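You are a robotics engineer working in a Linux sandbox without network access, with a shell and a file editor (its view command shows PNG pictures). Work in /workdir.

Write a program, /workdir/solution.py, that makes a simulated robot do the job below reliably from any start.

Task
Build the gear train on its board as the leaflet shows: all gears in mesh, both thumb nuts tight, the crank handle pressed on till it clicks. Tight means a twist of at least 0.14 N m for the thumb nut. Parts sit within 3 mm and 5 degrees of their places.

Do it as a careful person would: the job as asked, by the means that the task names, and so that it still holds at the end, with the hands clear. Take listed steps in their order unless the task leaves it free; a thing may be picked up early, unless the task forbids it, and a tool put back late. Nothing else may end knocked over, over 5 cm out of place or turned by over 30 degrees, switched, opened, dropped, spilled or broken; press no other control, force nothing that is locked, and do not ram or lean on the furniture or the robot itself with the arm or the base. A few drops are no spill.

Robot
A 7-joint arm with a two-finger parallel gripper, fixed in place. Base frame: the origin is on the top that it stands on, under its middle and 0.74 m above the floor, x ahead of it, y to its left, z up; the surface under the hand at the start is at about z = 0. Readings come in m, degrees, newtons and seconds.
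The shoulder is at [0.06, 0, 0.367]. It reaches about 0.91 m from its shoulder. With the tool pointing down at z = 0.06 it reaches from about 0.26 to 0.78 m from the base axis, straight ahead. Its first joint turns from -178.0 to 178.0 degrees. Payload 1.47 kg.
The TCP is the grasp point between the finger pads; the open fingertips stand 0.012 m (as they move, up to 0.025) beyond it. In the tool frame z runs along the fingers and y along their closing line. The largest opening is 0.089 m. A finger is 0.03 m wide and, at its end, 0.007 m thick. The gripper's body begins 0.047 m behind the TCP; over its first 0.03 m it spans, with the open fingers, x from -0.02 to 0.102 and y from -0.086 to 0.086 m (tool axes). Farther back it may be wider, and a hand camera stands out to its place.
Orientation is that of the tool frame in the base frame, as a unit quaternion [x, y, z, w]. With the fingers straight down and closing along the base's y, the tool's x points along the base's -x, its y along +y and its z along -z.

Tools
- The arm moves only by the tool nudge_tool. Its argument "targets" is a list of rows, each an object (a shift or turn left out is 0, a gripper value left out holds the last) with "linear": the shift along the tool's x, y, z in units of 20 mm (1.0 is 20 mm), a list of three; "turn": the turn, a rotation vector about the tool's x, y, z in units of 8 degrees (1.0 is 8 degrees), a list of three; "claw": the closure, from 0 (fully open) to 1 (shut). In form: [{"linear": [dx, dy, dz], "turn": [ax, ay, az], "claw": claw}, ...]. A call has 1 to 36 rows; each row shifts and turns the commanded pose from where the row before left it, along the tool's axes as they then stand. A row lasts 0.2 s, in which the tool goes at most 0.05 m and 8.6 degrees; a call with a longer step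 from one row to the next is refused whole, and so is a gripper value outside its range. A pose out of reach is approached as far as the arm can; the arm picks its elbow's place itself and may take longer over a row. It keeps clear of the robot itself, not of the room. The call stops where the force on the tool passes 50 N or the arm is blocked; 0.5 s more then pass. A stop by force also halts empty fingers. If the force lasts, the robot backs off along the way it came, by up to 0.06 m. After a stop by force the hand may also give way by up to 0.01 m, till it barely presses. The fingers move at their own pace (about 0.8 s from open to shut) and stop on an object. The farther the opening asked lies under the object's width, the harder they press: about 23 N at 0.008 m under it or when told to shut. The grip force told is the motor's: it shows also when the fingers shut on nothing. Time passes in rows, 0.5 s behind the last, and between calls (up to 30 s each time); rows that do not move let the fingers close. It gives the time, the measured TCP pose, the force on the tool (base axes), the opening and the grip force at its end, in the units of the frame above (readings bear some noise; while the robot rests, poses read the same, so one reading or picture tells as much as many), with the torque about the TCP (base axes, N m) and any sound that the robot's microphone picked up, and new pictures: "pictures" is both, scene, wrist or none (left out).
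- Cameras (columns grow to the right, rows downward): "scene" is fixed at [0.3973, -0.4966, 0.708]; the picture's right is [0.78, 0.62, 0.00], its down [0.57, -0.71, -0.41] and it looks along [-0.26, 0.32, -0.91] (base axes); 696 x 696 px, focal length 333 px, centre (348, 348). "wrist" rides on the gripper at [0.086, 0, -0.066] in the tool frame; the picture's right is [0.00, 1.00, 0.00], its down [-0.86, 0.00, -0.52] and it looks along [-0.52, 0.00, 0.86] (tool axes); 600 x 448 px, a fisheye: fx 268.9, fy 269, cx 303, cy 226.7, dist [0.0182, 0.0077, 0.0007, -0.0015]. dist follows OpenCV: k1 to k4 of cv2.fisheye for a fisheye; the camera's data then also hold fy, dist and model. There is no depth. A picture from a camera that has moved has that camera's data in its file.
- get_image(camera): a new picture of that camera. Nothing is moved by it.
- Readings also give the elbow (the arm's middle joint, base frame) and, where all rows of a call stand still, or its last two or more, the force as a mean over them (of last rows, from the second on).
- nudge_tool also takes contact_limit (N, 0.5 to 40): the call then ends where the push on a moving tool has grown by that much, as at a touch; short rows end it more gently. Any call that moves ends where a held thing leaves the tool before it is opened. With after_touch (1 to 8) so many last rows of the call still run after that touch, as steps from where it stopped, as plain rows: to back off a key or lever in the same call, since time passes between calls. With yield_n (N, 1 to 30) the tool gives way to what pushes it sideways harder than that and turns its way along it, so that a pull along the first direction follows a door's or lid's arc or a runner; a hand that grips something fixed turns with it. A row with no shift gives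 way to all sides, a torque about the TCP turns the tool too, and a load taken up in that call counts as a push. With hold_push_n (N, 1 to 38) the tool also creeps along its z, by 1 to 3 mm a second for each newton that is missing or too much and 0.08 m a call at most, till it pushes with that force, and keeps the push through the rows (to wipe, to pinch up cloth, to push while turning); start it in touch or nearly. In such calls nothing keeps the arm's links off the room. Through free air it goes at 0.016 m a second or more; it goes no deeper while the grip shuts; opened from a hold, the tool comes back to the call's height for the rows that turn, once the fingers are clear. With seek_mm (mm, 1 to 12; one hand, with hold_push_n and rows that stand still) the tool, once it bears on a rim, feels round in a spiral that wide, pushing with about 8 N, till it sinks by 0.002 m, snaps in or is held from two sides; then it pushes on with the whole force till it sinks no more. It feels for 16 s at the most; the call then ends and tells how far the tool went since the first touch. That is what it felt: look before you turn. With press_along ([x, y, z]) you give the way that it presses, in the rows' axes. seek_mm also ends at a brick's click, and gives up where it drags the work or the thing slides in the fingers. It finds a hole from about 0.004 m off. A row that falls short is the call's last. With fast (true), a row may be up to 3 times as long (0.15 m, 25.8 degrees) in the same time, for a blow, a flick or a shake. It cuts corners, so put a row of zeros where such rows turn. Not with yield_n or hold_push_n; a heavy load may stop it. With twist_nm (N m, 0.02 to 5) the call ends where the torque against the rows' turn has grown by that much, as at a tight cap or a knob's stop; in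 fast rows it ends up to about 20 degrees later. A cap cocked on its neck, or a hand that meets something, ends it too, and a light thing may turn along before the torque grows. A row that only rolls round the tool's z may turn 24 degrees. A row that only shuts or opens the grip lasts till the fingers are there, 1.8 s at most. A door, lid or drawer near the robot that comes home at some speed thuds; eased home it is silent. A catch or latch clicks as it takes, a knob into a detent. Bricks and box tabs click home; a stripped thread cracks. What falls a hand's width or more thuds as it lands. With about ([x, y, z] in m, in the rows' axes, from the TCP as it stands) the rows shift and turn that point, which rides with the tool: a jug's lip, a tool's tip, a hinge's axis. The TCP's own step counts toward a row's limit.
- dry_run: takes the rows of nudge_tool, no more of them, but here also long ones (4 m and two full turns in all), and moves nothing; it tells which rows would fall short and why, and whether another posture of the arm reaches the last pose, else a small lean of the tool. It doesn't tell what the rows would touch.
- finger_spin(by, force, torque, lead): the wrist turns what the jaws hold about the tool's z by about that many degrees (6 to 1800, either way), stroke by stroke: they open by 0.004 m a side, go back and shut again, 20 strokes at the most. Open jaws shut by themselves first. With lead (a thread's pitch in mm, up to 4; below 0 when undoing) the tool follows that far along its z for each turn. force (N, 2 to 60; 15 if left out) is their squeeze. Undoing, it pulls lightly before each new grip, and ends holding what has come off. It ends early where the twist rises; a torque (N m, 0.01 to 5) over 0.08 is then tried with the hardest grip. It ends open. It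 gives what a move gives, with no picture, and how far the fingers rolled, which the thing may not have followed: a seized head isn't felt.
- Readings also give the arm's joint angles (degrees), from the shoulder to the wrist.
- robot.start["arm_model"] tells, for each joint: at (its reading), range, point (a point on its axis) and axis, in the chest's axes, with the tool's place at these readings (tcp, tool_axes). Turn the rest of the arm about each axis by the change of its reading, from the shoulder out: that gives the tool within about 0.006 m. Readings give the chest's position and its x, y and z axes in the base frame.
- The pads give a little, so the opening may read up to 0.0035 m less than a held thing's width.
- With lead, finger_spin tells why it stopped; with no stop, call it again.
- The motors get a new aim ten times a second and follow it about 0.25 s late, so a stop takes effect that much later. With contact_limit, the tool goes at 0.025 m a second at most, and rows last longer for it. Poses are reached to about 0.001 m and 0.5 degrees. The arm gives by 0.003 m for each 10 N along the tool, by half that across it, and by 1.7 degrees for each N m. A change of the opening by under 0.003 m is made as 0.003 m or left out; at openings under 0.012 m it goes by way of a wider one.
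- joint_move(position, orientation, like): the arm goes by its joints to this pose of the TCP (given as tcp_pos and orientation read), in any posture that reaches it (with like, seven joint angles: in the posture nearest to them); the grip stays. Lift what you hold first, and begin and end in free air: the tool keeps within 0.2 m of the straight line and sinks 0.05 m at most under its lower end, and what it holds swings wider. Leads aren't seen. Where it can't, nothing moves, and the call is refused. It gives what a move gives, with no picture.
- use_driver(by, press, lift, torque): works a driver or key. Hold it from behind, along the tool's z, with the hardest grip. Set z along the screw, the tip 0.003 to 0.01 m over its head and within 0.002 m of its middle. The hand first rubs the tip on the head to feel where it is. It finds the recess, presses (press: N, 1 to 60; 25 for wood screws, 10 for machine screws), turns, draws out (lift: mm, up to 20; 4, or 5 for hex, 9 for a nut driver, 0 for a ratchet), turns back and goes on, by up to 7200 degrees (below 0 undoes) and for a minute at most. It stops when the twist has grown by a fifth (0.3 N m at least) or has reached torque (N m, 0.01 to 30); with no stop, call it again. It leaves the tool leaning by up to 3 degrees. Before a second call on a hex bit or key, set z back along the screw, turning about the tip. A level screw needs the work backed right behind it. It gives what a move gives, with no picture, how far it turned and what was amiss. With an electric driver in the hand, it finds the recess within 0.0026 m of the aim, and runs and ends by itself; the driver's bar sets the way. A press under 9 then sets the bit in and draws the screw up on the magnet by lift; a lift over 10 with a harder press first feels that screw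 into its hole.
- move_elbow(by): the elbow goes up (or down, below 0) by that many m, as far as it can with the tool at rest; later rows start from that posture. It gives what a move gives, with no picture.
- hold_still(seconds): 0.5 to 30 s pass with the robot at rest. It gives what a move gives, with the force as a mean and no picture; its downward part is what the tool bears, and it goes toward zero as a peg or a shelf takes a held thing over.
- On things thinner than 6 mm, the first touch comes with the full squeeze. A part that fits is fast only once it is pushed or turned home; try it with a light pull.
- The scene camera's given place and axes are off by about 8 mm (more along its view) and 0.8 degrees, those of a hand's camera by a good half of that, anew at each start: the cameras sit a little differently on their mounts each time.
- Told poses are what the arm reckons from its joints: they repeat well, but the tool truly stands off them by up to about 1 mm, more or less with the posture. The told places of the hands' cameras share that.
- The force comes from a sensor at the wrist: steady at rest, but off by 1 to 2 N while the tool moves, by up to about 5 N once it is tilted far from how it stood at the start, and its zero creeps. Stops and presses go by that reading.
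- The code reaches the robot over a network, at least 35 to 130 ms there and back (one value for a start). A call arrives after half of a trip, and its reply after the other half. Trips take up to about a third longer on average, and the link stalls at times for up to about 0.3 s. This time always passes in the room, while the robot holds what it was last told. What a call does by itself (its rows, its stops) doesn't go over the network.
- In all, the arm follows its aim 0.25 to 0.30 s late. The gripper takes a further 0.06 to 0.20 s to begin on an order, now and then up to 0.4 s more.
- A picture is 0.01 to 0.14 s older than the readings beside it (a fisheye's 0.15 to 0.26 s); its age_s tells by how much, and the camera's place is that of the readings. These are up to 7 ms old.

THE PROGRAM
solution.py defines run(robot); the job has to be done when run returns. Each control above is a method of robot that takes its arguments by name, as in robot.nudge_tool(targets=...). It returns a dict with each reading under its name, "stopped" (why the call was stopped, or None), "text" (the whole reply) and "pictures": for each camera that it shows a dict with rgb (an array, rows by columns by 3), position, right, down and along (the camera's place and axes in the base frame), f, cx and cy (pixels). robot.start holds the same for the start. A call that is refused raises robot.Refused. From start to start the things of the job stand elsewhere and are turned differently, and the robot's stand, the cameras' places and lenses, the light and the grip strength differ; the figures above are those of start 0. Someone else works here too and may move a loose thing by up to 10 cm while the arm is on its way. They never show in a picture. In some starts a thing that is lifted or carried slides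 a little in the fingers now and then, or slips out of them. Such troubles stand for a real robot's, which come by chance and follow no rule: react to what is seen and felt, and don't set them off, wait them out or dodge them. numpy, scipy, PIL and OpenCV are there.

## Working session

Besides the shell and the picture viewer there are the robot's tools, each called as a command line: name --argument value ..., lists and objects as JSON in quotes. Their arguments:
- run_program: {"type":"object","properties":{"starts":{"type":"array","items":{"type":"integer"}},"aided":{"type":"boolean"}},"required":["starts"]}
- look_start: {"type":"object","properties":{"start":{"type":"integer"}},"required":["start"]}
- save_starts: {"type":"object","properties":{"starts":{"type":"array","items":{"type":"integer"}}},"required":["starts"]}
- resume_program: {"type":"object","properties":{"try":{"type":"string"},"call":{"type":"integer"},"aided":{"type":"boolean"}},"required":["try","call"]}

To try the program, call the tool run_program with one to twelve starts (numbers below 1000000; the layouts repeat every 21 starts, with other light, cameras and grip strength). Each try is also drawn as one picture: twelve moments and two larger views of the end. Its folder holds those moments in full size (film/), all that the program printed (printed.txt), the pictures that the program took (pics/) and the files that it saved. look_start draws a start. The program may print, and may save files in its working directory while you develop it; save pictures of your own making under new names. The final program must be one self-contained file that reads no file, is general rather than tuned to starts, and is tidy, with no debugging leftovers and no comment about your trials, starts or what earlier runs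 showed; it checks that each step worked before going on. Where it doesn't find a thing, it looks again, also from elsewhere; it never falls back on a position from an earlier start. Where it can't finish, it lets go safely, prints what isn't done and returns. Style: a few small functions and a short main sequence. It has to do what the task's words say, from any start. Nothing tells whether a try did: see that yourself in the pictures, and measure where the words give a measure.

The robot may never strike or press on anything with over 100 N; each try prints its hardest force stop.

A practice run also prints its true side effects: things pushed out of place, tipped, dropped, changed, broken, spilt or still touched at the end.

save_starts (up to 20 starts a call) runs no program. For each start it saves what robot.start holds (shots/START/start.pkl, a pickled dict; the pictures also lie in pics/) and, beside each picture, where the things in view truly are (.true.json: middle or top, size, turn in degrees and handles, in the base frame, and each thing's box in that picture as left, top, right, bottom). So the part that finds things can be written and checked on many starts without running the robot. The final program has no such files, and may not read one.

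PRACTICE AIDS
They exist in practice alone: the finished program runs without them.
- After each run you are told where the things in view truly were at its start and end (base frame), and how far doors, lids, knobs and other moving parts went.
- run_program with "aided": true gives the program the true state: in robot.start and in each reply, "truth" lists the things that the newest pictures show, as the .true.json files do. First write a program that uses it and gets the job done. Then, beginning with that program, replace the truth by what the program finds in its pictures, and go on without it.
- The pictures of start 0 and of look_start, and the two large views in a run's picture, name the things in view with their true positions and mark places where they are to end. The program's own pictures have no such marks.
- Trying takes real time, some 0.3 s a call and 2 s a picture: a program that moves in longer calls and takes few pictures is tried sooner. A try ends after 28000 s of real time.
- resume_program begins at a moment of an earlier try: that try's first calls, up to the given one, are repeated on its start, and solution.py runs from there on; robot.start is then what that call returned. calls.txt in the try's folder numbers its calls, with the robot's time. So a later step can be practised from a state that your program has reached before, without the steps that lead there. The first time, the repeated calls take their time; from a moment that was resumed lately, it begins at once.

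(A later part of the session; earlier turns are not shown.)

```bash
cd /workdir; python3 -c "
import json,numpy as np
for i in range(20):
    d={}
    for c in ['scene','wrist']:
        for t in json.load(open(f'shots/{i}/pics/000_{c}.true.json'))['things']:
            d[(t['name'],tuple(t['centre']))]=t
    print(i,len(d),' '.join('%s(%.2f,%.2f%s)'%(''.join(w[:2] for w in k[0].split()),k[1][0],k[1][1],'' if t['tilt']==0 else ' T%d'%t['tilt']) for k,t in sorted(d.items())))
"
```

```text
0 16 brba(0.40,-0.10) crha(0.37,-0.37 T90) doge(0.17,0.11) doge(0.21,0.35) doge(0.38,0.31) drpi(0.41,0.07) hacr(0.16,-0.64) losp(0.39,-0.52) mesp(0.33,-0.41) mesp(0.36,-0.56) ouge(0.33,0.17) oupo(0.41,-0.45) shsp(0.33,-0.35) shsp(0.42,-0.23) thnu(0.19,-0.36) thnu(0.34,-0.47)
1 16 brba(0.64,-0.04) crha(0.56,-0.06 T90) doge(0.04,0.34) doge(0.11,0.47) doge(0.33,0.23) drpi(0.44,0.17) hacr(0.68,-0.15) losp(0.50,-0.21) mesp(0.53,-0.38) mesp(0.64,-0.27) ouge(0.17,0.30) oupo(0.81,-0.26) shsp(0.41,0.12) shsp(0.47,0.11) thnu(0.54,0.04) thnu(0.58,-0.17)
2 16 brba(0.12,-0.49) crha(0.42,-0.48 T90) doge(0.20,-0.06) doge(0.27,0.08) doge(0.49,0.08) drpi(0.37,-0.17) hacr(0.19,-0.58) losp(0.43,-0.38) mesp(0.15,-0.30) mesp(0.30,-0.54) ouge(0.34,-0.04) oupo(0.43,-0.71) shsp(0.23,-0.66) shsp(0.28,-0.58) thnu(0.40,-0.26) thnu(0.56,-0.59)
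3 16 brba(0.34,-0.36) crha(0.42,-0.65 T90) doge(0.20,0.06) doge(0.26,0.21) doge(0.40,0.20) drpi(0.34,-0.07) hacr(0.31,-0.50) losp(0.03,-0.23) mesp(0.31,-0.73) mesp(0.37,-0.50) ouge(0.39,0.05) oupo(0.05,-0.46) shsp(0.21,-0.40) shsp(0.24,-0.46) thnu(0.21,-0.60) thnu(0.31,-0.15)
4 16 brba(0.41,-0.23) crha(0.21,-0.43 T90) doge(0.17,0.22) doge(0.21,0.10) doge(0.46,0.18) drpi(0.37,-0.07) hacr(0.01,-0.28) losp(0.15,-0.27) mesp(0.20,-0.67) mesp(0.40,-0.43) ouge(0.40,0.03) oupo(0.22,-0.74) shsp(0.19,-0.53) shsp(0.28,-0.40) thnu(0.35,-0.46) thnu(0.41,-0.33)
5 16 brba(0.15,-0.31) crha(0.18,-0.56 T90) doge(0.27,0.16) doge(0.38,-0.12) doge(0.40,0.06) drpi(0.36,-0.35) hacr(0.35,-0.48) losp(0.42,-0.32) mesp(0.25,-0.76) mesp(0.34,-0.69) ouge(0.38,-0.24) oupo(0.40,-0.58) shsp(0.30,-0.76) shsp(0.32,-0.58) thnu(0.27,-0.66) thnu(0.30,-0.53)
6 16 brba(0.40,-0.29) crha(0.28,-0.38 T90) doge(0.17,0.12) doge(0.20,0.29) doge(0.46,0.28) drpi(0.37,0.12) hacr(0.42,-0.10) losp(0.36,-0.21) mesp(0.14,-0.17) mesp(0.17,-0.10) ouge(0.41,0.01) oupo(0.44,-0.18) shsp(0.38,-0.46) shsp(0.39,-0.36) thnu(0.21,-0.44) thnu(0.40,-0.53)
7 16 brba(0.05,0.27) crha(0.42,0.15 T90) doge(0.17,0.55) doge(0.19,0.71) doge(0.48,0.71) drpi(0.38,0.29) hacr(0.41,-0.10) losp(0.43,-0.17) mesp(0.32,0.07) mesp(0.37,0.12) ouge(0.42,0.55) oupo(0.38,0.22) shsp(0.26,-0.04) shsp(0.44,0.06) thnu(0.21,0.04) thnu(0.26,-0.17)
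8 16 brba(0.38,-0.23) crha(0.38,-0.45 T90) doge(0.17,0.23) doge(0.23,0.06) doge(0.46,0.28) drpi(0.35,0.12) hacr(0.47,-0.57) losp(0.13,-0.27) mesp(0.17,-0.22) mesp(0.27,-0.46) ouge(0.40,0.02) oupo(0.13,-0.62) shsp(0.22,-0.47) shsp(0.45,-0.20) thnu(0.27,-0.62) thnu(0.43,-0.33)
9 16 brba(0.40,0.03) crha(0.32,-0.35 T90) doge(0.21,0.31) doge(0.25,0.16) doge(0.49,0.30) drpi(0.30,0.32) hacr(0.06,-0.47) losp(0.31,-0.58) mesp(0.38,-0.16) mesp(0.43,-0.41) ouge(0.41,0.13) oupo(0.17,-0.36) shsp(0.39,-0.53) shsp(0.42,-0.37) thnu(0.40,-0.29) thnu(0.52,-0.54)
10 16 brba(0.07,-0.23) crha(0.29,-0.42 T90) doge(0.18,0.20) doge(0.19,0.00) doge(0.38,0.12) drpi(0.37,-0.17) hacr(0.14,-0.60) losp(0.07,-0.42) mesp(0.11,-0.34) mesp(0.32,-0.22) ouge(0.34,-0.00) oupo(0.31,-0.58) shsp(0.33,-0.46) shsp(0.39,-0.27) thnu(0.31,-0.35) thnu(0.35,-0.70)
11 16 brba(0.42,-0.27) crha(0.37,-0.47 T90) doge(0.19,0.11) doge(0.32,0.28) doge(0.39,0.14) drpi(0.32,0.02) hacr(0.31,-0.72) losp(0.42,-0.64) mesp(0.34,-0.25) mesp(0.34,-0.42) ouge(0.41,-0.13) oupo(0.22,-0.62) shsp(0.08,-0.28) shsp(0.36,-0.62) thnu(0.15,-0.54) thnu(0.23,-0.46)
12 16 brba(0.39,-0.11) crha(0.52,-0.47 T90) doge(0.18,0.06) doge(0.25,0.27) doge(0.39,0.30) drpi(0.11,-0.31) hacr(0.34,-0.52) losp(0.56,-0.42) mesp(0.16,-0.30) mesp(0.43,-0.67) ouge(0.40,0.08) oupo(0.34,-0.72) shsp(0.21,-0.57) shsp(0.27,-0.45) thnu(0.03,-0.51) thnu(0.20,-0.47)
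13 16 brba(0.06,-0.33) crha(0.40,-0.41 T90) doge(0.17,0.06) doge(0.17,0.21) doge(0.37,0.19) drpi(0.43,0.04) hacr(0.38,-0.70) losp(0.36,-0.25) mesp(0.19,-0.60) mesp(0.21,-0.69) ouge(0.39,-0.17) oupo(0.30,-0.45) shsp(0.06,-0.48) shsp(0.42,-0.50) thnu(0.24,-0.55) thnu(0.41,-0.30)
14 16 brba(0.41,-0.27) crha(0.26,-0.43 T90) doge(0.17,0.13) doge(0.22,0.30) doge(0.43,0.29) drpi(0.42,-0.05) hacr(0.08,-0.14) losp(0.10,-0.46) mesp(0.36,-0.40) mesp(0.42,-0.16) ouge(0.39,0.10) oupo(0.46,-0.42) shsp(0.13,-0.55) shsp(0.23,-0.38) thnu(0.27,-0.68) thnu(0.42,-0.51)
15 16 brba(0.38,-0.34) crha(0.36,-0.17 T90) doge(0.14,0.33) doge(0.26,0.19) doge(0.34,0.33) drpi(0.49,0.21) hacr(0.08,-0.16) losp(0.32,-0.49) mesp(0.18,-0.31) mesp(0.42,-0.13) ouge(0.40,-0.05) oupo(0.20,-0.41) shsp(0.28,-0.46) shsp(0.55,-0.37) thnu(0.24,-0.32) thnu(0.47,-0.36)
16 16 brba(0.40,-0.17) crha(0.15,-0.45 T90) doge(0.28,0.31) doge(0.31,0.18) doge(0.47,0.29) drpi(0.34,-0.37) hacr(0.26,-0.38) losp(0.27,-0.44) mesp(0.26,-0.60) mesp(0.33,-0.46) ouge(0.39,0.02) oupo(0.20,-0.51) shsp(0.20,-0.56) shsp(0.38,-0.50) thnu(0.15,-0.19) thnu(0.53,-0.43)
17 16 brba(0.40,-0.31) crha(0.11,-0.35 T90) doge(0.12,-0.17) doge(0.19,0.19) doge(0.39,0.34) drpi(0.39,-0.12) hacr(0.39,-0.21) losp(0.35,-0.41) mesp(0.30,-0.37) mesp(0.46,-0.56) ouge(0.38,0.11) oupo(0.34,-0.65) shsp(0.17,-0.38) shsp(0.34,-0.52) thnu(0.29,-0.53) thnu(0.29,-0.46)
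18 16 brba(0.32,-0.08) crha(0.37,-0.16 T90) doge(0.09,0.40) doge(0.19,0.14) doge(0.27,0.27) drpi(0.57,-0.06) hacr(0.73,-0.18) losp(0.61,-0.26) mesp(0.35,-0.30) mesp(0.59,-0.19) ouge(0.47,0.04) oupo(0.76,-0.33) shsp(0.42,-0.26) shsp(0.71,-0.25) thnu(0.64,-0.32) thnu(0.66,-0.42)
19 16 brba(0.28,-0.49) crha(0.17,-0.57 T90) doge(0.20,0.02) doge(0.23,0.22) doge(0.45,0.14) drpi(0.37,-0.18) hacr(0.40,-0.61) losp(0.20,-0.77) mesp(0.32,-0.69) mesp(0.37,-0.31) ouge(0.33,0.05) oupo(0.11,-0.68) shsp(0.32,-0.37) shsp(0.38,-0.47) thnu(0.13,-0.46) thnu(0.21,-0.52)
```

```bash
cd /workdir; cat > geo.py <<'EOF'
import numpy as np, json, pickle
from PIL import Image
def load(path):
    d=json.load(open(path.replace('.png','.json')))
    d={k:(np.array(v) if isinstance(v,list) else v) for k,v in d.items()}
    d['rgb']=np.array(Image.open(path).convert('RGB'))
    return d
def rays(c,uv):
    uv=np.asarray(uv,float)
    x=(uv[...,0]-c['cx'])/c['f']; y=(uv[...,1]-c['cy'])/c.get('fy',c['f'])
    if c.get('model')=='fisheye':
        td=np.hypot(x,y)+1e-12; t=td.copy(); k=c['dist']
        for _ in range(8): t=td/(1+k[0]*t**2+k[1]*t**4+k[2]*t**6+k[3]*t**8)
        s=np.sin(t)/td; x,y,z=x*s,y*s,np.cos(t)
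    else: z=np.ones_like(x)
    return x[...,None]*c['right']+y[...,None]*c['down']+z[...,None]*c['along']
def onplane(c,uv,z=0):
    r=rays(c,uv); return c['position']+r*((z-c['position'][2])/r[...,2])[...,None]
def project(c,P):
    d=np.asarray(P,float)-c['position']; x,y,z=d@c['right'],d@c['down'],d@c['along']
    if c.get('model')=='fisheye':
        r=np.hypot(x,y)+1e-12; t=np.arctan2(r,z); k=c['dist']
        s=t*(1+k[0]*t**2+k[1]*t**4+k[2]*t**6+k[3]*t**8)/r
    else: s=1/z
    return np.stack([c['cx']+c['f']*x*s,c['cy']+c.get('fy',c['f'])*y*s],-1)
EOF
python3 -c "
from geo import *
c=load('shots/0/pics/000_scene.png')
print(onplane(c,[[418,465],[515,320],[505,533],[324,366],[369,400],[454,296],[417,272]]))
for z in (.15,.2,.25,.3): print(z,onplane(c,[[569,531],[681,295]],z))
for z in (.05,.08,.1,.12): print(z,onplane(c,[[272,216],[358,270],[445,186],[368,222]],z))
"
python3 -c "
from PIL import Image
im=Image.open('/workdir/shots/0/pics/000_scene.png').crop((280,170,696,560)).resize((1248,1170),Image.LANCZOS); im.save('/workdir/v/a.png')"
```

```text
[[ 0.470806   -0.36267124  0.        ]
 [ 0.46900494  0.06166075  0.        ]
 [ 0.66463859 -0.36153898  0.        ]
 [ 0.1847787  -0.31824756  0.        ]
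 [ 0.31268192 -0.3174445   0.        ]
 [ 0.31776463  0.02842641  0.        ]
 [ 0.20432653  0.03172731  0.        ]]
0.15 [[ 0.68047874 -0.32888527  0.15      ]
 [ 0.68419267  0.19970385  0.15      ]]
0.2 [[ 0.6551043  -0.34391348  0.2       ]
 [ 0.65848544  0.13731103  0.2       ]]
0.25 [[ 0.62972986 -0.35894168  0.25      ]
 [ 0.63277821  0.07491821  0.25      ]]
0.3 [[ 0.60435542 -0.37396988  0.3       ]
 [ 0.60707098  0.01252539  0.3       ]]
0.05 [[-0.18095608 -0.09402152  0.05      ]
 [ 0.10309988 -0.08985835  0.05      ]
 [ 0.11619119  0.28535465  0.05      ]
 [ 0.02921512  0.04733368  0.05      ]]
0.08 [[-0.15459182 -0.11237616  0.08      ]
 [ 0.11651326 -0.1084028   0.08      ]
 [ 0.1290077   0.24970322  0.08      ]
 [ 0.0459971   0.02253427  0.08      ]]
0.1 [[-0.13701565 -0.12461259  0.1       ]
 [ 0.12545551 -0.12076577  0.1       ]
 [ 0.13755205  0.2259356   0.1       ]
 [ 0.05718509  0.00600134  0.1       ]]
0.12 [[-0.11943947 -0.13684902  0.12      ]
 [ 0.13439776 -0.13312874  0.12      ]
 [ 0.14609639  0.20216798  0.12      ]
 [ 0.06837308 -0.0105316   0.12      ]]
```

View /workdir/v/a.png

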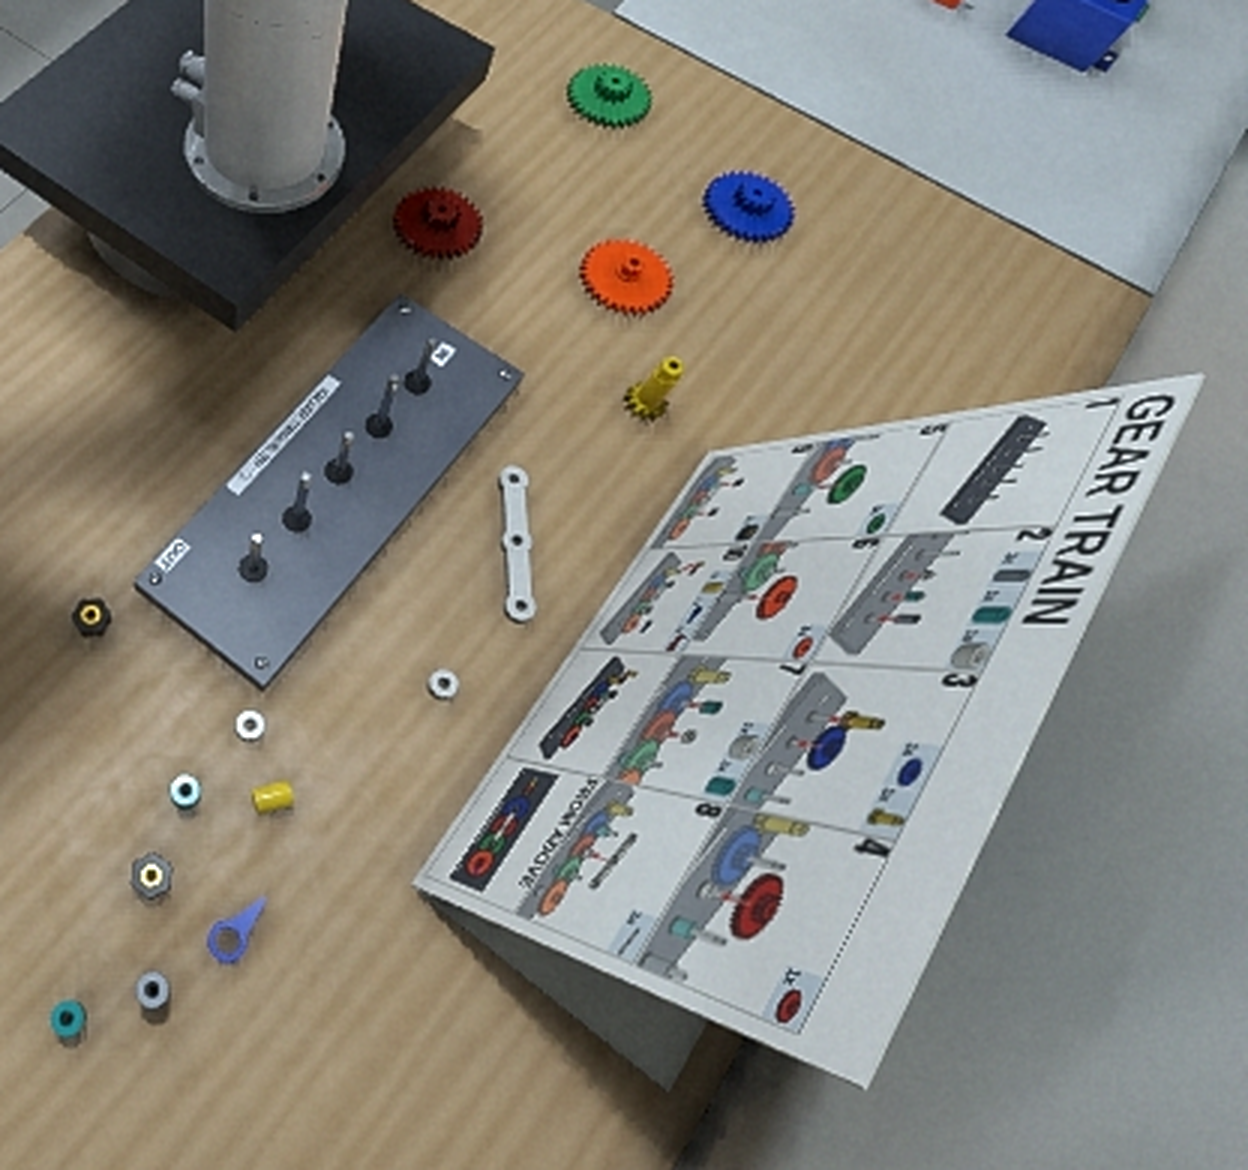

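```bash
cd /workdir; cat > lib0.py <<'EOF'
import numpy as np, time
from scipy.spatial.transform import Rotation as Rot
def down(yaw, pitch=0):
    return (Rot.from_euler('z',yaw,degrees=True)*Rot.from_euler('y',180-pitch,degrees=True))
class Arm:
    def __init__(s,robot):
        s.r=robot; s.last=robot.start
    @property
    def p(s): return np.array(s.last['tcp_pos'])
    @property
    def R(s): return Rot.from_quat(s.last['orientation'])
    def rows(s,p0,R0,p1,R1,step=0.04,ang=8):
        rv=(R0.inv()*R1).as_rotvec(degrees=True)
        n=int(max(1,np.ceil(np.linalg.norm(p1-p0)/step),np.ceil(np.linalg.norm(rv)/ang)))
        out=[];R=R0
        for i in range(n):
            out.append({'linear':list(map(float,R.inv().apply((p1-p0)/n)/0.02)),'turn':list(map(float,rv/n/8))})
            R=R*Rot.from_rotvec(rv/n,degrees=True)
        return out
    def go(s,p,R=None,step=0.04,ang=8,claw=None,**kw):
        R=s.R if R is None else R
        rows=s.rows(s.p,s.R,np.array(p,float),R,step,ang)
        if claw is not None: rows[0]['claw']=claw
        pics=kw.pop('pictures',None)
        for i in range(0,len(rows),36):
            k=dict(kw)
            if pics and i+36>=len(rows): k['pictures']=pics
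            s.last=s.r.nudge_tool(targets=rows[i:i+36],**k)
            if s.last['stopped']: break
        print('go',np.round(p,4),'->',s.last['tcp_pos'],'err',np.round((s.p-p)*1000,1),np.round((R.inv()*s.R).as_rotvec(degrees=True),2),s.last['stopped'],s.last['wrist_force'],s.last['joint angles'],s.last['time_s'])
        return s.last
EOF
cat lib0.py > solution.py; cat >> solution.py <<'EOF'
def run(robot):
    a=Arm(robot)
    R=down(0,26)
    o=np.array([0.47,0,0]); u=np.array([0.16,0,0.25]); n=np.array([-0.84,0,0.54])
    def look(y,f,d):
        cam=o+u*f+n*d+[0,y,0]
        r=a.go(cam-R.apply([0.086,0,-0.066]),R,pictures='wrist')
        return r
    a.go([0.33,-0.30,0.33])
    r=look(-0.15,0.5,0.26)
    print(r['text']); print({k:v for k,v in r.items() if k not in('text','pictures')})
    for f in (0.72,0.45,0.25):
        for y in (-0.29,-0.2,-0.1,-0.01):
            look(y,f,0.155)
    a.go([0.33,-0.15,0.25],down(0))
    a.go([0.28,-0.15,0.16],down(0),pictures='both')
    a.go([0.28,-0.25,0.12],down(0),pictures='wrist')
    a.go([0.28,-0.15,0.12],down(0),pictures='wrist')
    a.go([0.28,-0.05,0.12],down(0),pictures='wrist')
EOF
```

```text
(no output)
```

run_program --starts '[0]' --aided true

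```text
start 0: the program ran to its end; ended at 34 s after 19 calls; force stops 0; side effects: none; picture: runs/004_start0/film.png
truly, at the start (base frame, m): drive pinion middle [0.41, 0.069, 0.029], turned -125.0 degrees; double gear middle [0.378, 0.309, 0.011], turned -39.0 degrees; double gear middle [0.175, 0.114, 0.011], turned -62.0 degrees; double gear middle [0.212, 0.346, 0.011], turned -172.0 degrees; output gear middle [0.334, 0.17, 0.012], turned 109.0 degrees; short spacer middle [0.331, -0.346, 0.006], turned -13.0 degrees; short spacer middle [0.418, -0.234, 0.006], turned 90.0 degrees; medium spacer middle [0.326, -0.411, 0.012], turned -156.0 degrees; medium spacer middle [0.36, -0.562, 0.012], turned 124.0 degrees; long spacer middle [0.39, -0.516, 0.017], turned -134.0 degrees; bridge bar middle [0.397, -0.105, 0.005], turned -54.0 degrees; hand crank middle [0.161, -0.638, 0.011], turned -139.0 degrees; output pointer middle [0.408, -0.453, 0.005], turned 87.0 degrees; thumb nut middle [0.191, -0.358, 0.007], turned -17.0 degrees; thumb nut middle [0.344, -0.466, 0.007], turned 66.0 degrees; crank handle middle [0.373, -0.374, 0.009], turned -126.0 degrees
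truly, at the end (base frame, m): drive pinion middle [0.41, 0.069, 0.029], turned -125.0 degrees; double gear middle [0.378, 0.309, 0.011], turned -39.0 degrees; double gear middle [0.175, 0.114, 0.011], turned -62.0 degrees; double gear middle [0.212, 0.346, 0.011], turned -172.0 degrees; output gear middle [0.334, 0.17, 0.012], turned 109.0 degrees; short spacer middle [0.331, -0.346, 0.006], turned -13.0 degrees; short spacer middle [0.418, -0.234, 0.006], turned 90.0 degrees; medium spacer middle [0.326, -0.411, 0.012], turned -156.0 degrees; medium spacer middle [0.36, -0.562, 0.012], turned 124.0 degrees; long spacer middle [0.39, -0.516, 0.017], turned -134.0 degrees; bridge bar middle [0.397, -0.105, 0.005], turned -54.0 degrees; hand crank middle [0.161, -0.638, 0.011], turned -139.0 degrees; output pointer middle [0.408, -0.453, 0.005], turned 87.0 degrees; thumb nut middle [0.191, -0.358, 0.007], turned -17.0 degrees; thumb nut middle [0.344, -0.466, 0.007], turned 66.0 degrees; crank handle middle [0.373, -0.374, 0.009], turned -126.0 degrees
561, -0.0994, 0.242] err [-0.2  0.6 -0.1] [ 0.22  0.23 -0.05] None [-0.1, -0.3, 0.0] [-37.2, 3.1, 26.2, 139.3, 15.2, 13.1, 154.5] 8.0
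go [ 0.5612 -0.01    0.2421] -> [0.5615, -0.0109, 0.2428] err [ 0.3 -0.9  0.7] [-0.27 -0.24 -0.17] None [-0.1, -0.5, 0.0] [-29.4, 1.2, 28.2, 142.2, 1.7, 10.6, 176.8] 9.6
go [ 0.518  -0.29    0.1746] -> [0.5187, -0.2889, 0.1753] err [0.7 1.1 0.7] [-0.11  0.23  0.03] None [-0.3, -0.2, -0.3] [-56.6, 19.4, 23.8, 129.3, 31.3, 13.5, 115.2] 12.6
go [ 0.518  -0.2     0.1746] -> [0.518, -0.2003, 0.1742] err [-0.  -0.3 -0.4] [ 0.2  -0.13 -0.16] None [-0.2, -0.2, -0.1] [-50.6, 13.4, 28.8, 139.5, 38.4, 5.8, 118.5] 14.7
go [ 0.518  -0.1     0.1746] -> [0.5174, -0.1011, 0.1745] err [-0.6 -1.1 -0.1] [-0.09  0.23  0.14] None [-0.1, -0.2, -0.2] [-36.5, 8.5, 28.6, 147.1, 39.0, -0.2, 132.0] 16.0
go [ 0.518  -0.01    0.1746] -> [0.5177, -0.0102, 0.1745] err [-0.3 -0.2 -0.1] [-0.09  0.23  0.14] None [-0.3, -0.3, -0.1] [0.5, 6.2, 2.1, 151.5, 20.3, -3.8, 162.1] 17.3
go [ 0.486  -0.29    0.1246] -> [0.4878, -0.2904, 0.1248] err [ 1.8 -0.4  0.2] [-0.05 -0.13 -0.22] None [-0.1, -0.1, -0.1] [-71.4, 27.3, 36.0, 134.5, 25.3, 2.9, 113.5] 19.6
go [ 0.486  -0.2     0.1246] -> [0.4862, -0.199, 0.1251] err [0.2 1.  0.5] [ 0.2  -0.24 -0.16] None [0.1, -0.1, -0.1] [-68.4, 23.1, 44.4, 145.2, 32.5, -6.6, 117.2] 21.0
go [ 0.486  -0.1     0.1246] -> [0.4862, -0.1004, 0.1242] err [ 0.2 -0.4 -0.4] [ 0.03 -0.02  0.11] None [0.0, -0.2, 0.0] [-57.6, 21.1, 49.6, 151.6, 41.0, -15.3, 124.2] 22.3
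go [ 0.486  -0.01    0.1246] -> [0.4859, -0.0099, 0.1251] err [-0.1  0.1  0.5] [ 0.   -0.13  0.  ] None [0.3, -0.1, -0.3] [-38.9, 20.7, 48.6, 152.2, 53.3, -21.7, 128.9] 23.6
go [ 0.33 -0.15  0.25] -> [0.3314, -0.1515, 0.2501] err [ 1.4 -1.5  0.1] [-0.11  0.23 -0.23] None [0.0, 0.2, 0.0] [-27.3, -25.5, -1.9, 154.7, -1.0, 51.0, 151.5] 26.6
go [ 0.28 -0.15  0.16] -> [0.2793, -0.1497, 0.1592] err [-0.7  0.3 -0.8] [0.23 0.   0.34] None [0.0, 0.0, 0.0] [-30.7, -20.5, -4.3, 169.5, -3.2, 30.9, 148.3] 28.7
go [ 0.28 -0.25  0.12] -> [0.2806, -0.2482, 0.1197] err [ 0.6  1.8 -0.3] [-0.34  0.   -0.34] None [0.0, 0.1, 0.1] [-34.9, 1.7, -13.3, 157.2, 1.6, 21.4, 129.9] 30.8
go [ 0.28 -0.15  0.12] -> [0.2801, -0.1517, 0.121] err [ 0.1 -1.7  1. ] [ 0.11 -0.34  0.11] None [-0.1, 0.1, -0.1] [-29.5, -9.6, -6.0, 170.2, -2.6, 19.0, 147.1] 32.8
go [ 0.28 -0.05  0.12] -> [0.2797, -0.0501, 0.1195] err [-0.3 -0.1 -0.5] [0.23 0.34 0.23] None [0.1, -0.1, 0.0] [-17.4, -17.8, 6.8, 177.7, 5.2, 20.3, 164.4] 34.1
```

```bash
cd /workdir; ls runs/004_start0 runs/004_start0/pics; head -30 runs/004_start0/printed.txt | cut -c1-1500; cat runs/004_start0/calls.txt | cut -c1-200| head -5
```

```text
runs/004_start0:
calls.txt
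film
film.png
pics
printed.txt
solution.py

runs/004_start0/pics:
000_scene.json
000_scene.png
000_wrist.json
000_wrist.png
002_wrist.json
002_wrist.png
003_wrist.json
003_wrist.png
005_wrist.json
005_wrist.png
006_wrist.json
006_wrist.png
007_wrist.json
007_wrist.png
008_wrist.json
008_wrist.png
010_wrist.json
010_wrist.png
011_wrist.json
011_wrist.png
012_wrist.json
012_wrist.png
013_wrist.json
013_wrist.png
015_wrist.json
015_wrist.png
016_wrist.json
016_wrist.png
017_wrist.json
017_wrist.png
020_scene.json
020_scene.png
020_wrist.json
020_wrist.png
021_wrist.json
021_wrist.png
022_wrist.json
022_wrist.png
023_wrist.json
023_wrist.png
go [ 0.33 -0.3   0.33] -> [0.3303, -0.2993, 0.3305] err [0.3 0.7 0.5] [0.   0.11 0.  ] None [0.0, 0.1, 0.1] [-72.8, -13.7, 23.2, 129.6, 5.9, 63.2, 127.1] 1.9
go [ 0.4378 -0.15    0.2438] -> [0.4373, -0.1506, 0.2438] err [-0.5 -0.6  0. ] [ 0.03 -0.24  0.11] None [-0.1, -0.2, 0.0] [-50.5, -17.7, 29.9, 155.3, 50.8, 22.6, 115.6] 3.7
time_s: 3.7
tcp_pos: [0.4373, -0.1506, 0.2438]
orientation: [0.001, 0.974, 0.0, 0.227]
wrist_force: [-0.1, -0.2, 0.0]
wrist_torque: [0.03, -0.03, 0.01]
grip_width: 0.0888
finger_force: 0.0
joint angles: [-50.5, -17.7, 29.9, 155.3, 50.8, 22.6, 115.6]
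elbow: [0.0511, 0.0521, 0.6599]
joints allow a turn about the tool's z of: [70.0, -360.0]
chest position: [0.0, -0.0001, 0.3669]
chest axes: [[1.0, 0.0, 0.0], [0.0, 1.0, 0.0], [0.0, 0.0, 1.0]]
{'stopped': None, 'time_s': 3.7, 'tcp_pos': [0.4373, -0.1506, 0.2438], 'orientation': [0.001, 0.974, 0.0, 0.227], 'wrist_force': [-0.1, -0.2, 0.0], 'wrist_torque': [0.03, -0.03, 0.01], 'grip_width': 0.0888, 'finger_force': 0.0, 'joint angles': [-50.5, -17.7, 29.9, 155.3, 50.8, 22.6, 115.6], 'elbow': [0.0511, 0.0521, 0.6599], "joints allow a turn about the tool's z of": [70.0, -360.0], 'chest position': [0.0, -0.0001, 0.3669], 'chest axes': [[1.0, 0.0, 0.0], [0.0, 1.0, 0.0], [0.0, 0.0, 1.0]], 'truth': [{'name': 'drive pinion', 'centre': [0.41, 0.069, 0.029], 'size': [0.034, 0.034, 0.058], 'yaw': -125.0, 'tilt': 0, 'foot_top_z': [0.0, 0.058]}, {'name': 'double gear', 'centre': [0.378, 0.309, 0.011], 'size': [0.08, 0.079, 0.022], 'yaw': -39.0, 'tilt': 0, 'foot_top_z': [0.0, 0.022]}, {'name': 'double gear', 'centre': [0.175, 0.114, 0.011], 'size': [0.08, 0.079, 0.022], 'yaw': -62.0, 'tilt': 0, 'foot_top_z': [0.0, 0.022]}, {'name': 'double gear', 'centre': [0.212, 0.346, 0.011], 'size': [0.08, 0.079, 0.022], 'yaw': -172.0, 'tilt': 0, 'foot_top_z': [0.0, 0.022]}, {'name': 'output gear', 'centre': [0.334, 0.17, 0.012], 'size': [0.08, 0.079, 0.024], 'yaw': 109.0, 'tilt': 0, 'foot_top_z': [0.0, 0.024]}, {'name': 'short spacer', 'centre': [0.331, -0.346, 0.006], 'size': [0.02, 0.02, 0.012], 'yaw': -13.0, 'tilt': 0, 'foot_top_z': [0.0, 0.012]}, {'name': 'short spacer', 'centre': [0.418, -0.234, 0.006], 'size': [0.02, 0.02, 0.012], 'yaw': 90.0, 'tilt': 0, 'foot_top_z': [0.0, 0.012]}, {'n
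go [ 0.5612 -0.29    0.2421] -> [0.562, -0.2895, 0.2418] err [ 0.8  0.5 -0.3] [-0.22 -0.02  0.05] None [0.0, -0.3, 0.2] [-54.6, 16.3, 23.1, 121.0, 20.2, 23.4, 129.2] 5.4
go [ 0.5612 -0.2     0.2421] -> [0.5603, -0.2005, 0.2411] err [-0.9 -0.5 -1. ] [ 0.11  0.23 -0.03] None [-0.2, -0.3, -0.3] [-47.1, 8.7, 24.6, 131.7, 21.1, 17.6, 137.5] 6.7
go [ 0.5612 -0.1     0.2421] -> [0.561, -0.0994, 0.242] err [-0.2  0.6 -0.1] [ 0.22  0.23 -0.05] None [-0.1, -0.3, 0.0] [-37.2, 3.1, 26.2, 139.3, 15.2, 13.1, 154.5] 8.0
go [ 0.5612 -0.01    0.2421] -> [0.5615, -0.0109, 0.2428] err [ 0.3 -0.9  0.7] [-0.27 -0.24 -0.17] None [-0.1, -0.5, 0.0] [-29.4, 1.2, 28.2, 142.2, 1.7, 10.6, 176.8] 9.6
go [ 0.518  -0.29    0.1746] -> [0.5187, -0.2889, 0.1753] err [0.7 1.1 0.7] [-0.11  0.23  0.03] None [-0.3, -0.2, -0.3] [-56.6, 19.4, 23.8, 129.3, 31.3, 13.5, 115.2] 12.6
go [ 0.518  -0.2     0.1746] -> [0.518, -0.2003, 0.1742] err [-0.  -0.3 -0.4] [ 0.2  -0.13 -0.16] None [-0.2, -0.2, -0.1] [-50.6, 13.4, 28.8, 139.5, 38.4, 5.8, 118.5] 14.7
go [ 0.518  -0.1     0.1746] -> [0.5174, -0.1011, 0.1745] err [-0.6 -1.1 -0.1] [-0.09  0.23  0.14] None [-0.1, -0.2, -0.2] [-36.5, 8.5, 28.6, 147.1, 39.0, -0.2, 132.0] 16.0
go [ 0.518  -0.01    0.1746] -> [0.5177, -0.0102, 0.1745] err [-0.3 -0.2 -0.1] [-0.09  0.23  0.14] None [-0.3, -0.3, -0.1] [0.5, 6.2, 2.1, 151.5, 20.3, -3.8, 162.1] 17.3
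go [ 0.486  -0.29    0.1246] -> [0.4878, -0.2904, 0.1248] err [ 1.8 -0.4  0.2] [-0.05 -0.13 -0.22] None [-0.1, -0.1, -0.1] [-71.4, 27.3, 36.0, 134.5, 25.3, 2.9, 113.5] 19.6
go [ 0.486  -0.2     0.1246] -> [0.4862, -0.199, 0.1251] err [0.2 1.  0.5] [ 0.2  -0.24 -0.16] None [0.1, -0.1, -0.1] [-68.4, 23.1, 44.4, 145.2, 32.5, -6.6, 117.2] 21.0
go [ 0.486  -0.1     0.1246] -> [0.4862, -0.1004, 0.1242] err [ 0.2 -0.4 -0.4] [ 0.03 -0.02  0.11] None [0.0, -0.2, 0.0] [-57.6, 21.1, 49.6, 151.6, 41.0, -15.3, 124.2] 22.3
go [ 0.486  -0.01    0.1246] -> [0.4859, -0.0099, 0.1251] err [-0.1  0.1  0.5] [ 0.   -0.13  0.  ] None [0.3, -0.1, -0.3] [-38.9, 20.7, 48.6, 152.2, 53.3, -21.7, 128.9] 23.6
go [ 0.33 -0.15  0.25] -> [0.3314, -0.1515, 0.2501] err [ 1.4 -1.5  0.1] [-0.11  0.23 -0.23] None [0.0, 0.2, 0.0] [-27.3, -25.5, -1.9, 154.7, -1.0, 51.0, 151.5] 26.6
go [ 0.28 -0.15  0.16] -> [0.2793, -0.1497, 0.1592] err [-0.7  0.3 -0.8] [0.23 0.   0.34] None [0.0, 0.0, 0.0] [-30.7, -20.5, -4.3, 169.5, -3.2, 30.9, 148.3] 28.7
go [ 0.28 -0.25  0.12] -> [0.2806, -0.2482, 0.1197] err [ 0.6  1.8 -0.3] [-0.34  0.   -0.34] None [0.0, 0.1, 0.1] [-34.9, 1.7, -13.3, 157.2, 1.6, 21.4, 129.9] 30.8
1 1.9 s nudge_tool
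2 3.7 s nudge_tool
3 5.4 s nudge_tool
4 6.7 s nudge_tool
5 8.0 s nudge_tool
```

View /workdir/runs/004_start0/film.png

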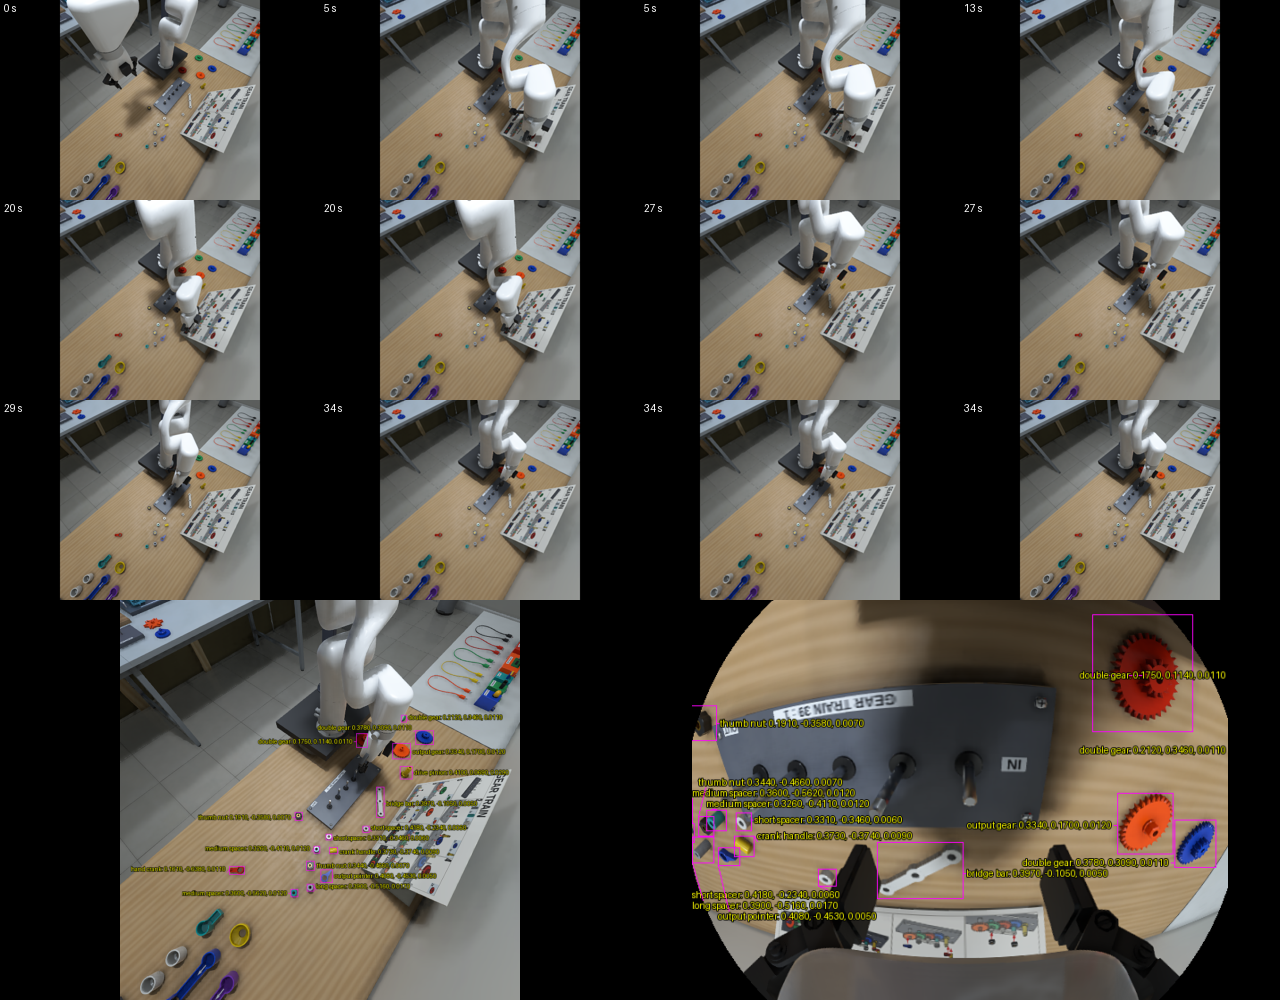

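```bash
cd /workdir; cat > t.py <<'EOF'
from geo import *
import cv2
o=np.array([0.47,0,0]); u=np.array([0.16,0,0.25]); u/=np.linalg.norm(u)
def rect(name,yc,sc,w=0.16,h=0.13,res=4500):
    c=load(f'runs/004_start0/pics/{name}_wrist.png')
    Y,S=np.meshgrid(yc+w/2-np.arange(int(w*res))/res, sc+h/2-np.arange(int(h*res))/res)
    P=o+S[...,None]*u+Y[...,None]*np.array([0,1,0])
    m=project(c,P).astype(np.float32)
    return cv2.remap(c['rgb'],m[...,0],m[...,1],cv2.INTER_CUBIC)
Image.fromarray(rect('002',-0.15,0.15,0.46,0.34,3000)).save('v/a.png')
Image.fromarray(np.vstack([np.hstack([rect(n,y,0.22) for n,y in (('007',-0.01),('006',-0.1))]),np.hstack([rect(n,y,0.22) for n,y in (('005',-0.2),('003',-0.29))])])).save('v/b.png')
Image.fromarray(np.vstack([np.hstack([rect(n,y,0.135) for n,y in (('012',-0.01),('011',-0.1))]),np.hstack([rect(n,y,0.135) for n,y in (('010',-0.2),('008',-0.29))])])).save('v/c.png')
Image.fromarray(np.vstack([np.hstack([rect(n,y,0.06) for n,y in (('017',-0.01),('016',-0.1))]),np.hstack([rect(n,y,0.06) for n,y in (('015',-0.2),('013',-0.29))])])).save('v/d.png')
EOF
python3 t.py
```

```text
(no output)
```

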